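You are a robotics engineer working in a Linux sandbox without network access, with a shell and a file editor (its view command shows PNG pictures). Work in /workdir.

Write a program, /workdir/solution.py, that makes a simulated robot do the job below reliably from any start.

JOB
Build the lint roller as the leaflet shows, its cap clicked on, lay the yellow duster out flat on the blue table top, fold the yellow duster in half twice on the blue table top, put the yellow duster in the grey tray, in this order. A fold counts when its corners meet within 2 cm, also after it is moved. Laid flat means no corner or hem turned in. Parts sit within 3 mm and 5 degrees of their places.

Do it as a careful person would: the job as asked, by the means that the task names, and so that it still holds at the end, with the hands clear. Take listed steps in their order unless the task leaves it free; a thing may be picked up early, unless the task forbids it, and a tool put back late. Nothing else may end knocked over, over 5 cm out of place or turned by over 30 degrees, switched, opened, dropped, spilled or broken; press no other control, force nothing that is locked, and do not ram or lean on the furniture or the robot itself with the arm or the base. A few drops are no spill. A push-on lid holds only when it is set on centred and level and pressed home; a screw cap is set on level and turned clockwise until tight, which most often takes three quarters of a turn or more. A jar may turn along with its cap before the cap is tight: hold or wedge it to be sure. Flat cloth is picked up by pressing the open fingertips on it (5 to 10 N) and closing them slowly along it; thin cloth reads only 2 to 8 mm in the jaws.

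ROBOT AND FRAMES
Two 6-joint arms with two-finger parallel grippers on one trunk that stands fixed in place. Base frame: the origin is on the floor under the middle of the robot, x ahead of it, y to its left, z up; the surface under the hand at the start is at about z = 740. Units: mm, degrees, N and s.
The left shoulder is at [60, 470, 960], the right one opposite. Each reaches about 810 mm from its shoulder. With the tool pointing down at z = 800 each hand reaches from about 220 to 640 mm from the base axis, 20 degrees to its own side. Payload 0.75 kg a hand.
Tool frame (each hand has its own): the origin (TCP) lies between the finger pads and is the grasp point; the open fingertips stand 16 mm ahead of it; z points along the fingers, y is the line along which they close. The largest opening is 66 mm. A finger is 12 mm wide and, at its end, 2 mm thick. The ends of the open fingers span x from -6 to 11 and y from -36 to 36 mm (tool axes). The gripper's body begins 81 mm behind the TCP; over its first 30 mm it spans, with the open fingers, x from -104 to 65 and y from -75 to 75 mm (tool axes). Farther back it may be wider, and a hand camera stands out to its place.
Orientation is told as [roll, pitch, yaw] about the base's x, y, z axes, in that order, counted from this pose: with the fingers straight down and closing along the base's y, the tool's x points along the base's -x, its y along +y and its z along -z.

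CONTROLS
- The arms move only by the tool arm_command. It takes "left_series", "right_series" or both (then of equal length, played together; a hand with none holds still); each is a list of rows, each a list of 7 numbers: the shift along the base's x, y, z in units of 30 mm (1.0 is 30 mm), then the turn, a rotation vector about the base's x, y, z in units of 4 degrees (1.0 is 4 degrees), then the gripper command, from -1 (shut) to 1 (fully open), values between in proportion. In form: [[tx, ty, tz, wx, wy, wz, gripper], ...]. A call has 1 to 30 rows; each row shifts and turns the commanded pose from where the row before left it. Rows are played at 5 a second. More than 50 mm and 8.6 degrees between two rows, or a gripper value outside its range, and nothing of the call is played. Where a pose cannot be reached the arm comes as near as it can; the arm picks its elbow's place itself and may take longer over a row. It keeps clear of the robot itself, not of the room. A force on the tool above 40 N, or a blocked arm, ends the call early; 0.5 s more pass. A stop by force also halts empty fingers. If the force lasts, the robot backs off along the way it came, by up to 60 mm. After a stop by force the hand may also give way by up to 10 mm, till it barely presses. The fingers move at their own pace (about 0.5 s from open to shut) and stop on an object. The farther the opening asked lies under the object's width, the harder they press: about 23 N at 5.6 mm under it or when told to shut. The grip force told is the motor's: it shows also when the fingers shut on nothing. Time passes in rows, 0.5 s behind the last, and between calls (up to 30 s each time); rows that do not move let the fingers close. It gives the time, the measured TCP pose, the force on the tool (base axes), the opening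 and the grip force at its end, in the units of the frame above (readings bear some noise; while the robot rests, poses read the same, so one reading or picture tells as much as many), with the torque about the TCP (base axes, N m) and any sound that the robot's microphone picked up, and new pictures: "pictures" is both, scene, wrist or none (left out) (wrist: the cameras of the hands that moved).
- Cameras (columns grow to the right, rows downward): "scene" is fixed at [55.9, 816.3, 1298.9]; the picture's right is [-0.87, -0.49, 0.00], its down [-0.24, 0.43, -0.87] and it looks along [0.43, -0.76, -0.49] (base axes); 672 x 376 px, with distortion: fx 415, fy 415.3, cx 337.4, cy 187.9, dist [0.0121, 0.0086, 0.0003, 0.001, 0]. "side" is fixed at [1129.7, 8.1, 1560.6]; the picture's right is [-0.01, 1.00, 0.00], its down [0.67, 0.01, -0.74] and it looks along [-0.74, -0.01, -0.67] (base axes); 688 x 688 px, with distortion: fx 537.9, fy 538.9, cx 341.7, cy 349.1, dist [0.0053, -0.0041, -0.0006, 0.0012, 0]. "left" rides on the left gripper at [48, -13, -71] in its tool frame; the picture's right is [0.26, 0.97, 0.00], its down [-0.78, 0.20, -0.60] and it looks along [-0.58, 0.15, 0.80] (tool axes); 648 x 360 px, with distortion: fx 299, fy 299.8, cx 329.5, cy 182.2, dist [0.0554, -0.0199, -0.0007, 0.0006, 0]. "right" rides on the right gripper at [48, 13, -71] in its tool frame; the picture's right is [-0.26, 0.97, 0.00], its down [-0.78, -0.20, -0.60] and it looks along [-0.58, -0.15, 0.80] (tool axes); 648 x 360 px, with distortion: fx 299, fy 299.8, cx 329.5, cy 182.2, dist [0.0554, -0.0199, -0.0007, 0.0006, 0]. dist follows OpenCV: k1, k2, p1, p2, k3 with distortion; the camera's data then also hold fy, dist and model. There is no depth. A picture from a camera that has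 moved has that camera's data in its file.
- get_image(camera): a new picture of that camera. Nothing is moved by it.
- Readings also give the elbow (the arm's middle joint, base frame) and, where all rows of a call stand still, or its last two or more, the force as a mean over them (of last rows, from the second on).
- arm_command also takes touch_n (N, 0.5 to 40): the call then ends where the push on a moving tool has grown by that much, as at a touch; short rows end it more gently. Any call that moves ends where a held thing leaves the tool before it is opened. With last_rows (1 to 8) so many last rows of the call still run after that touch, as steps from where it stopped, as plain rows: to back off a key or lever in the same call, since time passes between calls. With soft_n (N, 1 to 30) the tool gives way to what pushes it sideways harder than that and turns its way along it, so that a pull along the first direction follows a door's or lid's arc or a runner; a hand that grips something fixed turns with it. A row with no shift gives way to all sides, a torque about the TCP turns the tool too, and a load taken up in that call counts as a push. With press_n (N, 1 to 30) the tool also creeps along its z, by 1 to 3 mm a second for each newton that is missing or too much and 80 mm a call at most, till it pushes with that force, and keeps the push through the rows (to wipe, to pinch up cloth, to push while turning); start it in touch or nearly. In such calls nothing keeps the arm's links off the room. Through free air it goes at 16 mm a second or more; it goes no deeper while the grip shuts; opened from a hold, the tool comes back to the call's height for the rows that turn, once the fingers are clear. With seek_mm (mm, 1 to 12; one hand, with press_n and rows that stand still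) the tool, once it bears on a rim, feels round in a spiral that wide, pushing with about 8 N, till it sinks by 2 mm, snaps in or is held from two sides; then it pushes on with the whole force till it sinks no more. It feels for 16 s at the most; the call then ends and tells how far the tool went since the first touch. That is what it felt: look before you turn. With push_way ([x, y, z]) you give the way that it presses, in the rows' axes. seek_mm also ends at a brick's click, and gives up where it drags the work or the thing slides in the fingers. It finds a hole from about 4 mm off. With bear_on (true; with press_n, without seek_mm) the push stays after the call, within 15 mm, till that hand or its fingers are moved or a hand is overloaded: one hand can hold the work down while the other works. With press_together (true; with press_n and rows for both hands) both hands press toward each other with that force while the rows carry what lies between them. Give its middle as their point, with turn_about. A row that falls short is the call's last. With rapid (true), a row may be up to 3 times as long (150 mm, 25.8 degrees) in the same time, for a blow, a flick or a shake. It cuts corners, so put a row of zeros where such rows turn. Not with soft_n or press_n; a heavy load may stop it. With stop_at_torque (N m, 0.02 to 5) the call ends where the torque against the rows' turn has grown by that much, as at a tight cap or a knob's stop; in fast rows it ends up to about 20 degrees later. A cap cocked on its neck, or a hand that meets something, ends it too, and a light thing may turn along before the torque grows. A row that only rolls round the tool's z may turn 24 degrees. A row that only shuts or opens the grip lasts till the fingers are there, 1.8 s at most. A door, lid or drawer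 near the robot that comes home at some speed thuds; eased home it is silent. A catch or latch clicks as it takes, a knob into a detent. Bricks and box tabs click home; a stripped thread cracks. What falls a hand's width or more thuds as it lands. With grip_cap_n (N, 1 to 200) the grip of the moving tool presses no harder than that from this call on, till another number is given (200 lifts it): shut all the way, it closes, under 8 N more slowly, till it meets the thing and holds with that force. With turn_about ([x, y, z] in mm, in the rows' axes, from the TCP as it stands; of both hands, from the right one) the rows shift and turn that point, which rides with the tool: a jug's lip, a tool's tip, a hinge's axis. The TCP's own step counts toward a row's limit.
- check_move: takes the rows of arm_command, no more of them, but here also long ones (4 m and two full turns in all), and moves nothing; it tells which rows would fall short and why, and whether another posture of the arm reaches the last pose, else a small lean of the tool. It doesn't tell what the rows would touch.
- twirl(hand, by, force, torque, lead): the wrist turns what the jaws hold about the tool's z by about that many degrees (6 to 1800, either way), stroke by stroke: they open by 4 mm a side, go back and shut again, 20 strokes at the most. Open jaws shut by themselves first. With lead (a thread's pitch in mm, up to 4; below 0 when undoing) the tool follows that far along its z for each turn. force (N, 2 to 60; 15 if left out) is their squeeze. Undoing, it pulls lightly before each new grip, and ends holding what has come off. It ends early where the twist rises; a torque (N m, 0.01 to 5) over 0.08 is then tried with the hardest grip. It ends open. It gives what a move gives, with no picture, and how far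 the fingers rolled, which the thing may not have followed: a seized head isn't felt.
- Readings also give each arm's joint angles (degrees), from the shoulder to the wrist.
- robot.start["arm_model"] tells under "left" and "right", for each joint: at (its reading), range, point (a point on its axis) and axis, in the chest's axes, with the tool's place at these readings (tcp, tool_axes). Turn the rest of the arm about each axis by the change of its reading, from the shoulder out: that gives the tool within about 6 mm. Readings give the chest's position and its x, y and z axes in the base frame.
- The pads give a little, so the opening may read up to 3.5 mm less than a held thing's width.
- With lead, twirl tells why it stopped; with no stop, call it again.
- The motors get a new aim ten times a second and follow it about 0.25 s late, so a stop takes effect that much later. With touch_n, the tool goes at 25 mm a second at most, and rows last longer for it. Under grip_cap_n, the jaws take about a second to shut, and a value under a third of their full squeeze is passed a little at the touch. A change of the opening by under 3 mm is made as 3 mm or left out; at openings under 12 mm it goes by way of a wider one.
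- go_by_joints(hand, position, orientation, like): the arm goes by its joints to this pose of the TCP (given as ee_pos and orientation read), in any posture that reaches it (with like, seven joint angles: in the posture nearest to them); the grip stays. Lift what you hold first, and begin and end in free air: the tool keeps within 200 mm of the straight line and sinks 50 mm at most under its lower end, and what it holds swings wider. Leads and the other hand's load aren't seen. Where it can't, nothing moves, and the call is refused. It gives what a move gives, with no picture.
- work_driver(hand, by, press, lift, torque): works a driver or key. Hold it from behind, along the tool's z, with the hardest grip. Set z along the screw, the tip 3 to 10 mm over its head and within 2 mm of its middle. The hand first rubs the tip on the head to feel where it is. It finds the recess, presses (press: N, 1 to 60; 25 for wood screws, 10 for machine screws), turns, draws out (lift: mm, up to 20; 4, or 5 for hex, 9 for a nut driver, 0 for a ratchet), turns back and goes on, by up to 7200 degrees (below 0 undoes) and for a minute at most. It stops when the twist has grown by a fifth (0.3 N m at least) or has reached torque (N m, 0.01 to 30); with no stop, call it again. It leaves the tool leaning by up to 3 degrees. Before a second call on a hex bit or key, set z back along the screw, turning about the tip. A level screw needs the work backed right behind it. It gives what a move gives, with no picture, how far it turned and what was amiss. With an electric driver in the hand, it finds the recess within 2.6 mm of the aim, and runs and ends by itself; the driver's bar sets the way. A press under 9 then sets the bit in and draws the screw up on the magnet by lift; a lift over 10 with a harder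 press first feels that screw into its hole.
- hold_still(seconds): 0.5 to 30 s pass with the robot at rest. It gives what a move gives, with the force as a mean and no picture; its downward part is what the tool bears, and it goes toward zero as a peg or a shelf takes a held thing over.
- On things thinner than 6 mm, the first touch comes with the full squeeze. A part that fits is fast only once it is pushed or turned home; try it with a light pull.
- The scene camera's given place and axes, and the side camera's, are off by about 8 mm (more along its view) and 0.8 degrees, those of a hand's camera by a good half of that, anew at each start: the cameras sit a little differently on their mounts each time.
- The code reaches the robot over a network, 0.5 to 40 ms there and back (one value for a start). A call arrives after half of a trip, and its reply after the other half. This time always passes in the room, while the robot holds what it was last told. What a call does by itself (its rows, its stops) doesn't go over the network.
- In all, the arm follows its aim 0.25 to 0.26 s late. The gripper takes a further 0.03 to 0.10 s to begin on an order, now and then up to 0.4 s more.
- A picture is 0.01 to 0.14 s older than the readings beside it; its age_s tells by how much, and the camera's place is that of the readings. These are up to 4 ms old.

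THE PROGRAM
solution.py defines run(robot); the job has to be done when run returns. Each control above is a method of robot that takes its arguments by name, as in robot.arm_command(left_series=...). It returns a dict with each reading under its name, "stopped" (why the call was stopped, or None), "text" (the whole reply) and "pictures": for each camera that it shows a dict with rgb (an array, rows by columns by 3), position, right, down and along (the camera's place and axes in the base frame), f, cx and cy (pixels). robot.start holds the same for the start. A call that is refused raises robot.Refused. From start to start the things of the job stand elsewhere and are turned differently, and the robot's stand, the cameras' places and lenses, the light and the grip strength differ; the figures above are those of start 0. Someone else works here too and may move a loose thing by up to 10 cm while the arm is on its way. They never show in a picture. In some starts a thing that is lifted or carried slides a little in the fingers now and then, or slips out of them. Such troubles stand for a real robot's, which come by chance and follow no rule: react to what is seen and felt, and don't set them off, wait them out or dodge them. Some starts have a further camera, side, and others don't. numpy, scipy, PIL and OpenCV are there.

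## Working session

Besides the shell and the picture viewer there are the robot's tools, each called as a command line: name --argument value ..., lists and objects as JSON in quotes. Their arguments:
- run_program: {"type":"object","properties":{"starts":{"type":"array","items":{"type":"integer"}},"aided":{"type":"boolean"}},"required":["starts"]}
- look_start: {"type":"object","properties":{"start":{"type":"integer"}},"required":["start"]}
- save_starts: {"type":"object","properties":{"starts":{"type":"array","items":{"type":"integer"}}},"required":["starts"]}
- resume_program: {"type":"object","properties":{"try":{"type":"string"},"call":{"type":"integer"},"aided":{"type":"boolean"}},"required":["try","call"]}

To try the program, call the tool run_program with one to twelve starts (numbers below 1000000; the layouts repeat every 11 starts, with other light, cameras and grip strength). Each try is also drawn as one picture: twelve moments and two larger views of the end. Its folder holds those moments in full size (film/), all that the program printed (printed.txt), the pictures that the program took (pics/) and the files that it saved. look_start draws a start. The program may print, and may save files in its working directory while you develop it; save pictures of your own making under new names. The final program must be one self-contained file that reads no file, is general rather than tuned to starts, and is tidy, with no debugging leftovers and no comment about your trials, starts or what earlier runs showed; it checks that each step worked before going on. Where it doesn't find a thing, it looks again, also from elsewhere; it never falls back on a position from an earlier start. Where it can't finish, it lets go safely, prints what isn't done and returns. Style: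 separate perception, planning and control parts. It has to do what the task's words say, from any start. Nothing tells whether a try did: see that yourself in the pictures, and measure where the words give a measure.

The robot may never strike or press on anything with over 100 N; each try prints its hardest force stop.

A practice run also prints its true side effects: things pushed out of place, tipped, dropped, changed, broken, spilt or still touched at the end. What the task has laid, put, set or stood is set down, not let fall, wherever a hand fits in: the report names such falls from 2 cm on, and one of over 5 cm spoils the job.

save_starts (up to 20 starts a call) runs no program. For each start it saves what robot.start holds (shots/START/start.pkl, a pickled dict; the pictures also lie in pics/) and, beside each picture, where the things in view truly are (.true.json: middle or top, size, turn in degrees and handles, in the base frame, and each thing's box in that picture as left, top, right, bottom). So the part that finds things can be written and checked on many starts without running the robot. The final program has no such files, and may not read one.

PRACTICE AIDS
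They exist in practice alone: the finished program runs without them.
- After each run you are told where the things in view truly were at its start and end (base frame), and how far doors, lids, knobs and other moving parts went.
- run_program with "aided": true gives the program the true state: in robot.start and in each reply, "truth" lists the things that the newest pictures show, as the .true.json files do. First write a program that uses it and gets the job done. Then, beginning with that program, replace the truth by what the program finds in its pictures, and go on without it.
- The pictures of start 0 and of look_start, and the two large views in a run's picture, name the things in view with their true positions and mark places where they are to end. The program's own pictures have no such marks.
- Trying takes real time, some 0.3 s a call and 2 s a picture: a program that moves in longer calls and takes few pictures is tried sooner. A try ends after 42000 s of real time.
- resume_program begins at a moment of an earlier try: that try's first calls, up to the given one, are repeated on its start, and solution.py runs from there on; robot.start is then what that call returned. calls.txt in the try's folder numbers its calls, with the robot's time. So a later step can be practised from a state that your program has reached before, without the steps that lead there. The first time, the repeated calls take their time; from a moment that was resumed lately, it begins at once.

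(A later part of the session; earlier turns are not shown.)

```bash
cd /workdir && wc -l src/* && cat src/i_duster.py
```

```text
   243 src/a_geometry.py
   391 src/b_vision.py
   110 src/c_scene.py
   126 src/d_cloth.py
   541 src/e_planning.py
   118 src/f_control.py
    77 src/g_survey.py
   324 src/h_roller.py
   341 src/i_duster.py
   310 src/j_folding.py
  2581 total


# ======================================================================================
# The job: handling the duster
# ======================================================================================

PRESS = {"press_n": 8, "push_way": [0.0, 0.0, -1.0]}
FIRM_PRESS = {**PRESS, "press_n": 14}
# While they press, the fingertips creep away from the shoulder by about this much for each newton.
CREEP = 0.55
# Once they slide, they creep by this share of that again.
SLIDING_CREEP = 0.7


def stop(x, y, z, azimuth=0.0, lean=0.0):
    return Pose(np.array([x, y, z], float), tool_axes(azimuth, lean))


def gaze(rig, hand, targets, distance, azimuth):
    """Views of those points of the table that the hand can look at."""
    views = []
    for target in targets:
        pose = plan_gaze(rig.scene, rig.arms[hand], target, distance, azimuth)
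        if pose is None: note('no gaze',hand,target) #D
        if pose is not None:
            rig.travel(hand, pose, opening=OPEN)
            views.append(rig.look(hand))
            views[-1].mask(rig.scene.blocks())
    return views


def look_over(rig, hand, targets, azimuth, z=CLOTH_Z):
    """The duster's silhouette, from views of the targets or else of the whole table."""
    views = gaze(rig, hand, targets, 400, azimuth)
    cloth = Silhouette(views, *CLOTH_AREA, 2.0, z)
    if cloth.area < 3000:
        views += gaze(rig, hand, [(x, -SIDES[hand] * y) for y in (0, 350) for x in (260, 400, 540)], 400, azimuth)
        cloth = Silhouette(views, *CLOTH_AREA, 2.0, z)
    show(cloth,'over') #D
    if cloth.area < 3000:
        raise Setback("the duster isn't in sight")
    return cloth


def holds_cloth(rig, hand):
    return rig.openings[hand] == SHUT and rig.width(hand) > 0.5


def check_hold(rig, hands=HANDS):
    if not all(holds_cloth(rig, hand) for hand in hands):
        note('LOST',[rig.width(h) for h in hands]) #D
        raise Setback("the duster has slipped out of the fingers")


def line_between(rig):
    return line_through({hand: rig.tips(hand) for hand in HANDS})


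def creep(rig, hand, press):
    """How far a press on the table drives a hand's fingertips away from its shoulder."""
    return at_height(CREEP * press["press_n"] * toward(rig.arms[hand].outward(rig.tips(hand))), 0)


def touch_down(rig, poses, rise=8):
    """Bring the fingertips from just above down on the cloth; from the given rise on, they feel their way."""
    poses = {hand: pose.shifted(rise * UP - creep(rig, hand, PRESS) / 2) for hand, pose in poses.items()}
    for more in (16, 4):
        rig.move_all({hand: pose.shifted(more * UP) for hand, pose in poses.items()}, 8, rest=0)
    for hand, pose in poses.items():
        rig.settle(hand, pose, 1.5, 3)
    rig.grip(poses, None, 8 + rise // 4, grip_cap_n=200, **PRESS)


def rolled(pose, by):
    """A pose turned about the level line that runs between its fingertips."""
    return tips_at(pose.to_world(TIPS), rot(by * unit(np.cross(pose.R[:, 1], UP))) @ pose.R)


def level(rig, hand):
    """Press firmly, and roll the hand until both its fingertips bear."""
    rig.play({hand: [rig.pose(hand).shifted(creep(rig, hand, PRESS) - creep(rig, hand, FIRM_PRESS))]}, 4, **FIRM_PRESS)
    roll = 0.0
    log=[] #D
    for _ in range(8):
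        torque = rig.torque(hand) @ unit(np.cross(rig.pose(hand).R[:, 1], UP))
        log.append(f'{np.degrees(np.arcsin(rig.pose(hand).R[2,1])):.1f}:{torque*100:.0f}') #D
        if abs(torque) < (0.16 if abs(roll) != 0.2 else 0.25):
            break
        roll = np.sign(torque) * (max(abs(roll) / 2, 0.2) if roll * torque < 0 else abs(roll) or 0.8)
        rig.play({hand: [rolled(rig.pose(hand), roll)]}, 2, **FIRM_PRESS)
    note('level',hand,' '.join(log)) #D


def gather(rig, paths, press=PRESS):
    """Close the pressing fingertips along the cloth while the hands follow their paths, and take the press off them."""
    paths = {hand: [pose.shifted(-min(k / 6, 1) * SLIDING_CREEP * creep(rig, hand, press)) for k, pose in enumerate(path, 1)]
             for hand, path in paths.items()}
    stopped = rig.play(paths, 0, SHUT, gradually=True, **press)
    rig.grip(paths, SHUT, 4 if stopped else 2)
    note('  gathered',[rig.width(h) for h in paths],[rig.tips(h) for h in paths]) #D
    unload(rig, paths, press)


def unload(rig, hands, press):
    """Raise pressing fingertips just off the table, without letting them slide as the arms relax."""
    places = {hand: rig.tips(hand) for hand in hands}
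    for _ in range(4):
        rig.move_all({hand: rig.pose(hand).shifted(at_height(places[hand] - rig.tips(hand), 6) + creep(rig, hand, press) / 4)
                      for hand in hands}, rest=0)


def pinch(rig, hand, pose):
    """Pinch up a pleat of cloth. Returns whether the fingers hold it."""
    rig.travel(hand, pose.shifted(45 * UP), opening=PINCH_OPENING)
    touch_down(rig, {hand: pose})
    a=rig.pose(hand); f=rig.force(hand)[2] #D
    gather(rig, {hand: [rig.pose(hand)] * 12})
    note('pinch',hand,pose.to_world(TIPS)[:2],'az',round(wrap(heading(pose.R[:,1])-90)),'lean',round(lean_of(pose)),a.p-pose.p,'F',f,'w',rig.width(hand)) #D
    return holds_cloth(rig, hand)


def take_tip(rig, hand, tip, way, azimuths=None, reach=60):
    """Look closely for a tip of the duster that points a given way, within some reach of a place, and pinch it."""
    arm = rig.arms[hand]
    outward = arm.outward(tip)
    for attempt in range(3):
        targets = [tip - 20 * way + ahead * toward(outward) for ahead in (-35, 35)]
        near = Silhouette(gaze(rig, hand, targets, 240, outward), tip - 120, tip + 120, 1.0)
        rim = near.rim[near.sure & (norm(near.rim - tip) < reach)]
        if not len(rim):
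            show(near,'nothing') #D
            break
        tip = rim[(rim @ way).argmax()]
        pose = plan_pinch(rig.scene, arm, near, tip - 10 * attempt * way,
                          outward + np.arange(-110, 111, 10) if azimuths is None else azimuths)
        show(near,'near',[tip]+([] if pose is None else [pose.to_world(TIPS+[0,y,0])[:2] for y in (-23,23)])) #D
        if pose is None:
            break
        if pinch(rig, hand, pose):
            return
    note('take_tip failed',hand) #D
    raise Setback("a tip of the duster can't be pinched")


def release(rig, hands, opening=PINCH_OPENING):
    """Open the fingers slowly and draw them off the cloth."""
    rig.grip(hands, opening, 1 + int(opening / 6.5), gradually=True)
    rig.move_all({hand: backed_off(rig.pose(hand), 80) for hand in hands}, 12)


def bring_to_height(rig, hands, height):
    rig.lead({hand: [Pose(at_height(rig.tips(hand), TABLE_Z + height), rig.pose(hand).R)] for hand in hands}, 15)


def clear_hands(rig):
    """Set down what the hands still hold of the duster, and take them out of the way."""
    holding_hands = [hand for hand in HANDS if holds_cloth(rig, hand)]
    if holding_hands:
        bring_to_height(rig, holding_hands, 45)
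        release(rig, holding_hands)
    park(rig, sorted(HANDS, key=lambda hand: -rig.tips(hand)[2]))


def tauten(rig, most):
    """Move the hands apart until the cloth pulls at them. Returns the span at which it is just straight."""
    pulls = []
    while line_between(rig).span < most:
        along = at_height(toward(line_between(rig).angle), 0)
        rig.play({hand: [rig.pose(hand).shifted(4 * side * along)] for hand, side in SIDES.items()}, 0)
        check_hold(rig)
        pulls.append((rig.force("right") - rig.force("left")) @ along / 2)
        if len(pulls) > 2 and pulls[-1] > min(pulls[1:]) + 3 or len(pulls) > 60:
            break
    note('  pulls',round(line_between(rig).span),np.array(pulls[-12:])) #D
    return line_between(rig).span - 6


# ======================================================================================
# The job: spreading the duster
# ======================================================================================

class Spreading:
    """Brings the duster from a heap to lie flat.

    The tail of a cloth that was hung up and then drawn out along the table is one of its corners,
    and the hem across from one that is held straight hangs free. So each grip leads to a better one.
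    """

    # The hands' azimuths under each grip. The second one untwists the corner that the left hand holds.
    BY_TIPS = {"left": -25, "right": 25}
    BY_CORNERS = {"left": -135, "right": 25}
    BY_HEM = {"left": -90, "right": 90}

    def __init__(self, rig):
        self.rig = rig
        self.ground = plan_ground(rig.scene)
        self.near, self.middle = max(self.ground.near, EASY_NEAR) - 14, self.ground.middle
        self.azimuths = self.BY_TIPS

    def both(self, *places, tilt=0):
        """Lead both hands through places: how far from the near side, at which height, how far apart."""
        def stop_for(hand, x, z, span):
            across, rise = span * toward(tilt)
            return stop(self.near + x, self.middle + SIDES[hand] * across / 2, TABLE_Z + z + (0.35 - SIDES[hand] / 2) * rise,
                        self.azimuths[hand], leans_apart(span)[0] if self.azimuths == self.BY_HEM else 0)

        places = np.vstack([places[:1]] + [np.linspace(a, b, 4)[1:] for a, b in zip(places, places[1:])])
        stops = {hand: [stop_for(hand, *place) for place in places] for hand in HANDS}
        stops["left"] = [given_room(self.rig.scene, self.rig.arms["left"], place, np.array([0, -1, 0]))
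                         for place in stops["left"]]
        self.rig.lead(stops)
        check_hold(self.rig)

    def hang_up(self):
        """Lift the duster clear of the table and straighten it between the hands. Returns their span."""
        span = np.clip(line_between(self.rig).span - 15, 210, 290 if self.azimuths == self.BY_HEM else 230)
        bring_to_height(self.rig, HANDS, 140)
        self.both((150, 280, span), (150, 390, span))
        span=tauten(self.rig, 375); duster(self.rig,tag=f'taut {span:.0f}'); return span #D
        return tauten(self.rig, 375)

    def look(self, *aheads):
        return look_over(self.rig, "right", [(self.near + ahead, self.middle - 20) for ahead in aheads], 15)

    def take_heap(self):
        """Take the duster by the right hand at the first of its tips that can be pinched."""
        for turn in (0, 60, -60, 130, -130):
            heap = self.look(70, 210, 350)
            way = toward(self.rig.arms["right"].outward(heap.centre()) + 180 + turn)
            tip, reach = heap.tip(way), 60
            if heap.area > CLOTH_SIZE ** 2 / 3.5:
                # Hung up by a corner, an open duster would roll up into a rope.
                tip, reach = max(heap.rim[np.abs(norm(heap.rim - tip) - 115) < 5], key=way.dot), 15
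            try:
                return take_tip(self.rig, "right", tip, way, reach=reach)
            except Setback:
                continue
        raise Setback("the duster can't be picked up")

    def draw_out(self):
        """Draw the duster out to the right by the right hand, and give its tail to the left hand."""
        rig, x, y = self.rig, self.near + 110, max(self.middle, -90)
        # A thick pleat holds several layers, and less of the duster hangs from it.
        for length in (270, 160, 60) if rig.width("right") < 4.8 else (190, 110, 40):
            bring_to_height(rig, ["right"], 210)
            rig.lead({"right": [stop(x, y, 1130, 50), stop(x, y + 90, 1240, 55)]}, 35, rest=4)
            duster(rig,tag='hang') #D
            rig.lead({"right": [stop(x, y + 150, 1205, 55), stop(x, y + 60, 1060, 50), stop(x, y - 0.4 * length, 920, 45),
                                stop(x, y - length, 830, 45)]})
            duster(rig,tag=f'drawn {length}') #D
            check_hold(rig, ["right"])
            strip = look_over(rig, "left", [(x, y + 160), (x, y + 20)], -80)
            hold = rig.tips("right")[:2]
            tail = strip.rim[(norm(strip.rim - hold) * (strip.rim[:, 1] > hold[1])).argmax()]
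            try:
                return take_tip(rig, "left", tail, unit(tail - hold))
            except Setback:
                park(rig, ["left"])
        raise Setback("the duster's tail can't be pinched")

    def take_tail(self, span):
        """Draw the duster out toward the robot and give its tail to the right hand."""
        slack = np.clip(span - 60, 220, 280)
        self.both((350, 375, span), (320, 290, span), (195, 135, span), (90, 60, slack), (34, 18, slack))
        duster(self.rig,tag='toward') #D
        release(self.rig, ["right"])
        take_tip(self.rig, "right", self.look(170, 310).tip(toward(-10)), toward(-10))
        self.azimuths = self.BY_CORNERS

    def lay_free_hem(self, span):
        """Lay the lower part of the duster out on the near side, and let go of it."""
        if self.azimuths == self.BY_CORNERS:
            # Tilted, the duster lets its turned-in sides fall open.
            self.both((150, 390, span - 8), tilt=32)
            self.rig.grip(HANDS, None, 3)
            self.both((150, 390, span))
        paired(self,span) #D
        self.both((-5, 355, span), (10, 335, span), (110, 295, span), (190, 262, span), (290, 165, span),
                  (280, 100, 250), (260, 22, 250))
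        duster(self.rig,tag='away') #D
        release(self.rig, HANDS)
        park(self.rig, ["left"])

    def near_tips(self, cloth):
        tips = {hand: cloth.tip(toward(180 - 45 * side)) for hand, side in SIDES.items()}
        note('hem',*tips.values(),round(line_through(tips).span)) #D
        if not 315 < line_through(tips).span < 385:
            raise Setback("the duster's hem doesn't lie open")
        return tips

    def take_hem(self, tips):
        """Pinch the duster's two near corners."""
        line = line_through(tips)
        for hand in HANDS[::-1]:
            take_tip(self.rig, hand, tips[hand], toward(line.angle + 90 - 45 * SIDES[hand]), np.array([line.inward(hand)]))
        self.azimuths = self.BY_HEM

    def lay_flat(self, tips):
        """Take the near hem by its very edge, lift the duster, and lay it out toward the robot."""
        rig = self.rig
        span = take_edge(rig, tips, 1)[0].span
        self.azimuths = self.BY_HEM
        bring_to_height(rig, HANDS, 140)
        nearer = max(EASY_NEAR - self.ground.near, 0)
        self.both((150, 280, span), (150, 400, span), *[(ahead - nearer, height, span) for ahead, height in (
            (375, 368), (385, 336), (377, 315), (335, 275), (215, 135), (120, 58), (65, 25))])
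        # Near the robot's base, the hands lean away from it.
        rig.lead({hand: [Pose(np.array([self.ground.near + FLAPS[1], self.middle + side * span / 2, TABLE_Z + SWEEP_HEIGHT]),
                              rot([0, 0.65 * nearer, 0]) @ tool_axes(-90 * side, 0))] for hand, side in SIDES.items()}, 10)
        duster(rig,tag='laid') #D
        sweep_off(rig, HANDS, toward(180), 26, 30)
        rig.move_all({hand: rig.pose(hand).shifted([50, 0, 30]) for hand in HANDS}, rest=0)
        park(rig, ["left"])

    def is_flat(self, cloth):
        corners = cloth.corners()
        cut, stray = rim_faults(cloth, corners)
        duster(self.rig,tag=f'FLAT? sides {sides_of(corners)} cut {cut:.1f} stray {stray:.1f} area {cloth.area/350**2:.3f}') #D
        return np.abs(sides_of(corners) - CLOTH_SIZE - 3).max() < 13 and cut < 12 and stray < 9

    def run(self):
        """Returns the middle of the flat duster."""
        self.take_heap()
        self.draw_out()
        self.take_tail(self.hang_up())
        for _ in range(7):
            span = self.hang_up()
            budget() #D
            if span > 355:
                self.take_tail(span)
                continue
            self.lay_free_hem(span)
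            tips = self.near_tips(self.look(80, 210))
            if abs(line_through(tips).span - CLOTH_SIZE) < 13:
                self.lay_flat(tips)
                cloth = self.look(40, 175, 310)
                if self.is_flat(cloth):
                    return cloth.centre()
                tips = self.near_tips(cloth)
            self.take_hem(tips)
        raise Setback("the duster doesn't come to lie flat")
```

```bash
cd /workdir && cat src/j_folding.py
```

```text
# ======================================================================================
# The job: folding the duster and putting it away
# ======================================================================================

# The way on which a carried edge comes down: how far short of its place, and how high.
LANDING = [(-105, 124), (-69, 104), (-33, 64), (-15, 36), (0, SWEEP_HEIGHT)]
# The outer one of the carried layers is to end this far short of the far edge, since the inner one ends ahead of it.
LAGS = {1: 0, 2: 2}


def look_at_rectangle(rig, centre, size, z=CLOTH_Z):
    """The corners of the duster, which has to lie near a place as a rectangle of a given length and width."""
    aheads = (-130, 0, 130) if size[0] > 200 else (-70, 70)
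    cloth = look_over(rig, "right", [centre + [ahead, 0] for ahead in aheads], 15, z)
    corners = cloth.corners()
    errors = np.sort(sides_of(corners))[::-1] - np.repeat(size, 2)
    c=duster(rig,tag=f'RECT {size} sides {sides_of(corners)} faults {np.array(rim_faults(cloth,corners))}'); note('GAPS',np.sort(norm(c[:,None,:2]-c[None,:,:2])[np.triu_indices(4,1)]).round()) #D
    if errors.max() > 22 or errors.min() < -18:
        raise Setback("the duster doesn't lie as it should")
    return corners


def see_corner(rig, hand, guess, ways, **options):
    """Where a hand's camera shows a corner of the duster whose sides run two given ways."""
    corner = find_corner(rig.look(hand, **options), guess, ways)
    note('  corner',hand,guess,corner) #D
    if corner is None:
        raise Setback("a corner of the duster doesn't show")
    return corner


def stance_at(rig, hand, edge, inward, layers, azimuth, lean=0):
    pose = plan_edge_grip(rig.scene, rig.arms[hand], edge, inward, layers, azimuth, lean)
    if pose is None:
        raise Setback("there is no room to take the duster's edge")
    return pose


def draw_ahead(rig, line, inward):
    """Slide an edge away from the robot's base until the hands can take it. Returns by how much."""
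    shift = too_near_by(line) * inward
    if norm(shift) > 8:
        poses = {hand: stance_at(rig, hand, line.end(hand) + DRAW_DEPTH * inward, inward, 1, line.azimuth(hand), line.lean(hand))
                 for hand in HANDS}
        for hand in HANDS:
            rig.travel(hand, backed_off(poses[hand], 42), opening=PINCH_OPENING)
        touch_down(rig, poses)
        rig.move_all({hand: rig.pose(hand).shifted(at_height(shift + 10 * inward, 0)) for hand in HANDS}, 4, **PRESS)
        rig.move_all({hand: backed_off(rig.pose(hand), 50) for hand in HANDS}, 10)
        park(rig, ["left"])
        duster(rig,tag='drawn ahead') #D
    return shift


def take_corner(rig, hand, corner, line, inward, layers):
    """Take a corner of the edge that runs along a line, with a flap between the fingers.

    Returns the flap's length, or None if that doesn't show, and the corner's distance to the side.
    Only an upright finger gets under all the layers.
    """
    ways = inward, -SIDES[hand] * toward(line.angle)

    def plan():
        return stance_at(rig, hand, corner + MARGINS[layers][hand] * ways[1], inward, layers, line.azimuth(hand))

    rig.travel(hand, backed_off(plan(), 42), opening=EDGE_OPENINGS[layers])
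    corner = see_corner(rig, hand, corner, ways)
    touch_down(rig, {hand: plan()}, 10)
    level(rig, hand)
    corner = see_corner(rig, hand, corner, ways, **FIRM_PRESS)
    margin = (rig.tips(hand)[:2] - corner) @ ways[1]
    o0=(np.array(ways) @ (rig.tips(hand)[:2] + EDGE_OPENINGS[layers] / 2 * inward - corner)).round(1); t0=rig.tips(hand); duster(rig,tag=f'pressed {rig.tips(hand)}') #D
    gather(rig, {hand: scooping(rig.pose(hand), inward, layers)}, FIRM_PRESS)
    t1=rig.tips(hand) #D
    check_hold(rig, [hand])
    # The right hand comes first, and then leans away for both.
    axes = tool_axes(line.azimuth(hand), sum(map(line.lean, HANDS)) * (hand == "right"))
    rig.lead({hand: [Pose(at_height(rig.tips(hand)[:2] - 4 * inward, TABLE_Z + 7), axes)]}, 4)
    red = find_line(rig.look(hand), rig.tips(hand)[:2], inward, np.arange(18, 54, 0.5), CLOTH_Z + 2 * layers)
    tips=rig.tips(hand)[:2]; c=duster(rig,tag=f'shut {rig.tips(hand)}'); note('  =FLAP',hand,o0,'seen',red and round(LINE_SPACING-red),LAST[0],'w',rig.width(hand),'h',round(rig.tips(hand)[2]-740),'moved',(np.array(ways)@(t1-t0)[:2]).round(),'rel',[np.r_[np.array(ways)@(p[:2]-tips),p[2]-rig.tips(hand)[2]].round().tolist() for p in c if norm(p[:2]-tips)<70]) #D
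    return None if red is None else LINE_SPACING - red, margin


def take_edge(rig, ends, layers):
    """Take the duster's near edge at both its ends. Returns the line that the hands hold, their flaps and their margins."""
    edge = line_through(ends)
    inward = toward(edge.angle - 90)
    shift = draw_ahead(rig, grip_line(ends, MARGINS[layers]), inward)
    line = grip_line(ends, MARGINS[layers]).shifted(shift)
    flaps, margins = {}, {}
    flaps["right"], margins["right"] = take_corner(rig, "right", ends["right"] + shift, line, inward, layers)
    # Raising a flap draws the edge's other end along.
    drawn = rig.tips("right")[:2] - line.end("right") - FLAPS[layers] * inward - 8 * toward(line.angle)
    flaps["left"], margins["left"] = take_corner(rig, "left", ends["left"] + shift + drawn, line, inward, layers)
    span = CLOTH_SIZE / layers - sum(margins.values()) - 4 * layers
    return Line(line_between(rig).centre, edge.angle, span), flaps, margins


def see_far_edge(rig, ends):
    """Where the cameras show the ends of the edge that lies ahead of the hands, given roughly; or None."""
    way, across = toward(line_through(ends).angle - 90), toward(line_through(ends).angle)
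    seen = {hand: find_corner(rig.look(hand), ends[hand], (-way, -side * across)) for hand, side in SIDES.items()}
    note('  far corner',*ends.values(),'->',*seen.values()) #D
    shifts = [seen[hand] - ends[hand] for hand in HANDS if seen[hand] is not None]
    return {hand: ends[hand] + shifts[0] if seen[hand] is None else seen[hand] for hand in HANDS} if shifts else None


def land(rig, ends, flaps, margins, span):
    """Bring the carried edge down toward the far edge, whose ends are roughly known. Returns them as seen."""
    seen = None
    for step in LANDING + LANDING[-1:]:
        if rig.tips("left")[2] > TABLE_Z + 85:
            seen = see_far_edge(rig, seen or ends) or seen
        elif seen is None:
            raise Setback("the duster's far edge doesn't show")
        goal = landing_line(seen or ends, flaps, margins, span)
        rig.lead(goal.stops(toward(goal.angle - 90), [step]), 8, rest=0)
    duster(rig,tag=f'landed {rig.tips("left")} {rig.tips("right")} {goal.end("left")} {goal.end("right")}') #D
    check_hold(rig)
    return seen


def lay_on(rig, ends, flaps, margins, span, layers):
    """Land the carried edge until the red line behind the fingers shows that it will meet the far edge. Returns that edge."""
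    expected = {hand: LINE_SPACING - flaps[hand] + np.arange(-19, 19.1, 0.5) for hand in HANDS}
    for tries_left in range(3, -1, -1):
        ends = land(rig, ends, flaps, margins, span)
        way, misses = toward(line_through(ends).angle - 90), []
        for hand in HANDS:
            red = find_line(rig.look(hand), rig.tips(hand)[:2], -way, expected[hand], CLOTH_Z + 4 * layers)
            note('  =RED',hand,red,LAST[0],'flap',round(flaps[hand],1),'miss',None if red is None else round(LINE_SPACING-red-(ends[hand]-rig.tips(hand)[:2])@way,1),'lat') #D
            if red is not None:
                flaps = {**flaps, hand: LINE_SPACING - red + LAGS[layers]}
            misses.append(flaps[hand] - (ends[hand] - rig.tips(hand)[:2]) @ way)
        if np.abs(misses).max() < 5 or not tries_left:
            return line_through(ends)
        rig.lead(line_between(rig).stops(way, LANDING[::-1]), 10)


def iron(rig, stops, way):
    """Stroke the cloth flat along a way: one fingertip of each hand holds it while the other slides off its edge."""
    tilt = rot(-3 * at_height(toward(heading(way) + 90), 0))
    poses = {hand: tips_at(place.p, tilt @ place.R) for hand, place in stops.items()}
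    rig.move_all({hand: pose.shifted(45 * UP) for hand, pose in poses.items()}, rest=3, opening=SHUT)
    touch_down(rig, poses)
    rig.move_all({hand: rig.pose(hand).shifted(at_height(25 * way, 0)) for hand in stops}, 2,
                 rest=0, opening=50, gradually=True, **PRESS)
    note(f'  ironed {[rig.tips(h) for h in stops]}') #D
    unload(rig, stops, PRESS)
    bring_to_height(rig, stops, 60)
    gaps(rig,'=IRON') #D


def fold(rig, centre, layers):
    """Carry the near edge of the duster over onto its far edge. Returns the middle of the folded duster."""
    corners = look_at_rectangle(rig, centre, (CLOTH_SIZE, CLOTH_SIZE / layers))
    line, flaps, margins = take_edge(rig, end_of(corners, -side_along(corners, toward(0))), layers)
    # The duster is first drawn toward the robot, which brings its far edge within easy reach.
    way = toward(line.angle - 90)
    height, _ = plan_draw_back(rig.scene, rig.arms, line, way)
    back, far = ((x - line.centre[0]) / way[0] for x in (DRAW_BACK, FAR_EDGES[height]))
    rig.lead(line.stops(way, [(0, 45), (-15, 110), (back, height), (far - 205, 122)]), 12)
    check_hold(rig)
    line = line._replace(span=min(line.span, line_between(rig).span + 1))
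    ends = {hand: line.end(hand) + (far - 10) * way + side * margins[hand] * toward(line.angle) for hand, side in SIDES.items()}
    checkpoint(rig,f'upright{layers}'); note(line,flaps,margins,ends,height); duster(rig,tag='upright') #D
    edge = lay_on(rig, ends, {hand: (flaps[hand] or FLAPS[layers]) + 4 for hand in HANDS}, margins, line.span, layers)
    way = toward(edge.angle - 90)
    sweep_off(rig, HANDS, way, 46, 20)
    gaps(rig,'=SWEPT') #D
    for inset in (12, 30, 12):
        stops = edge._replace(span=edge.span - 2 * inset).stops(way, [(-42, 3)])
        iron(rig, {hand: stops[hand][0] for hand in HANDS}, way)
    park(rig)
    return edge.centre - CLOTH_SIZE / 4 * way


def turn_strip(rig, centre):
    """Slide the once folded duster round on the table until it points away from the robot. Returns its middle."""
    corners = look_at_rectangle(rig, centre, (CLOTH_SIZE, CLOTH_SIZE / 2))
    plan = plan_turn(rig.scene, rig.arms, Line(corners.mean(0), heading(side_along(corners, toward(90))), CLOTH_SIZE))
    if plan is None:
        raise Setback("there is no room to turn the duster")
    centre, stops = plan
    note('turn to',centre,round(LAST[0])) #D
    poses = {hand: within_reach(rig.arms[hand], *stops[hand][0]) for hand in HANDS}
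    for hand in HANDS:
        rig.travel(hand, backed_off(poses[hand], 42), opening=SHUT)
    touch_down(rig, poses)
    rig.lead({hand: stops[hand][1:] for hand in HANDS}, 6, rest=0, **PRESS)
    duster(rig,tag='turned') #D
    unload(rig, HANDS, PRESS)
    bring_to_height(rig, HANDS, 45)
    park(rig, HANDS[::-1])
    return centre


def sweep_off(rig, hands, way, opening, length, floor=TABLE_Z):
    """Let go of the standing flaps, and sweep them down over a length along a way."""
    starts = {hand: Pose(at_height(rig.tips(hand), floor + SWEEP_HEIGHT), rig.pose(hand).R) for hand in hands}
    rig.move_all({hand: rig.pose(hand).shifted(at_height(opening / 2 * way, 0)) for hand in hands}, 3,
                 rest=0, opening=opening, gradually=True)
    for ahead in opening / 2 + np.arange(10, length + 1, 10):
        rig.lead({hand: [starts[hand].shifted(at_height(ahead * way, 0))] for hand in hands}, 4, rest=0)
    rig.move_all({hand: rig.pose(hand).shifted(50 * UP) for hand in hands}, 10, rest=0)


def look_at_packet(rig, centre, way):
    """The middle of the twice folded duster, and its corner that lies farthest along a way."""
    corners = look_at_rectangle(rig, centre, (CLOTH_SIZE / 2,) * 2, CLOTH_Z + 6)
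    return corners.mean(0), corners[(corners @ way).argmax()]


def turn_packet(rig, centre, goal, way):
    """Slide the folded duster to a place, and turn its four corners from the far left until they point a given way."""
    centre, stack = look_at_packet(rig, centre, toward(45))
    turn = heading(way) - heading(stack - centre)
    stops = [stop(*centre + share * (goal - centre), TABLE_Z + 5, 20 + (share - 0.5) * turn) for share in np.linspace(0, 1, 5)]
    pose = tips_at(*stops[0])
    rig.travel("right", backed_off(pose, 50), opening=OPEN)
    touch_down(rig, {"right": pose}, 14)
    rig.lead({"right": stops[1:]}, 5, rest=0, **PRESS)
    unload(rig, ["right"], PRESS)
    bring_to_height(rig, ["right"], 60)


def take_packet(rig, centre, way):
    """Take the folded duster by its four corners, so that they can't shift. Returns their heading."""
    centre, stack = look_at_packet(rig, centre, way)
    inward = unit(centre - stack)
    pose = stance_at(rig, "right", stack, inward, 4, heading(inward) - 90)
    rig.travel("right", pose.shifted(50 * UP), opening=EDGE_OPENINGS[4])
    touch_down(rig, {"right": pose}, 16)
    level(rig, "right")
    rig.look('right',**FIRM_PRESS); gaps(rig,f'pressed {rig.tips("right")} {lean_of(pose)}') #D
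    gather(rig, {"right": scooping(rig.pose("right"), inward, 4)}, FIRM_PRESS)
    rig.look('right'); gaps(rig,f'scooped {rig.width("right")} {rig.tips("right")}') #D
    check_hold(rig, ["right"])
    return heading(-inward)


def put_in_tray(rig, centre):
    """Draw the folded duster in over the tray's wall; the less it is lifted, the flatter it stays."""
    locate_tray(rig)
    tray = rig.scene.tray
    way, ready = toward(heading(tray.R[:, 0]) - 45), tray.to_world([-30, 275, 0])[:2]
    turn_packet(rig, centre, ready, way)
    first_heading = take_packet(rig, ready, way)
    place = tray.p[:2] + (CLOTH_SIZE / 8 ** 0.5 - FLAPS[4] - 6) * way
    rig.lead({"right": towing(rig.tips("right")[:2], first_heading, place, heading(way))}, 10)
    check_hold(rig, ["right"])
    rig.look('right'); gaps(rig,f'in {rig.tips("right")}') #D
    sweep_off(rig, ["right"], way, 30, 30, TRAY_FLOOR + 3)
    gaps(rig,'=SWEPT') #D
    for _ in range(2):
        iron(rig, {"right": stop(*place + 3 * way, TRAY_FLOOR + 5, heading(way) + 90)}, way)
    corners = look_at_rectangle(rig, tray.p[:2], (CLOTH_SIZE / 2,) * 2, TRAY_FLOOR + 8)
    note('INTRAY',(corners-tray.p[:2]).round().tolist()); closeup(rig,'=END') #D
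    if not rig.scene.in_tray(corners, 0):
        raise Setback("the duster doesn't lie within the tray")


# ======================================================================================
# The job as a whole
# ======================================================================================

STEPS = ("build the lint roller", "lay the duster out flat", "fold the duster twice", "put the duster in the tray")


def do_job(rig):
    """Does the job, and yields from time to time how many of its steps stand done."""
    survey(rig)
    checkpoint(rig,'survey') #D
    build_roller(rig)
    for _ in range(20):
        yield 1
        try:
            budget() #D
            locate_tray(rig)
            centre = Spreading(rig).run()
            checkpoint(rig,'flat'); note(centre) #D
            yield 2
            centre = fold(rig, centre, 1)
            checkpoint(rig,'fold1'); note(centre); closeup(rig,'=FOLD1') #D
            centre = turn_strip(rig, centre)
            checkpoint(rig,'turned'); note(centre) #D
            centre = fold(rig, centre, 2)
            checkpoint(rig,'fold2'); note(centre); closeup(rig,'=FOLD2') #D
            yield 3
            put_in_tray(rig, centre)
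            yield 4
            return
        except Setback as setback:
            print(f"Spreading the duster anew: {setback}.")
            clear_hands(rig)
    raise Failure("the duster keeps going astray")


def run(robot):
    rig, done = Rig(robot), 0
    try:
        for done in do_job(rig):
            continue
    except (Failure, Setback, robot.Refused) as reason:
        print(f"Giving up: {reason}. Not done: {'; '.join(STEPS[done:])}.")
    if rig.held[BUILDER] is not None:
        let_go(rig)
    clear_hands(rig)
```

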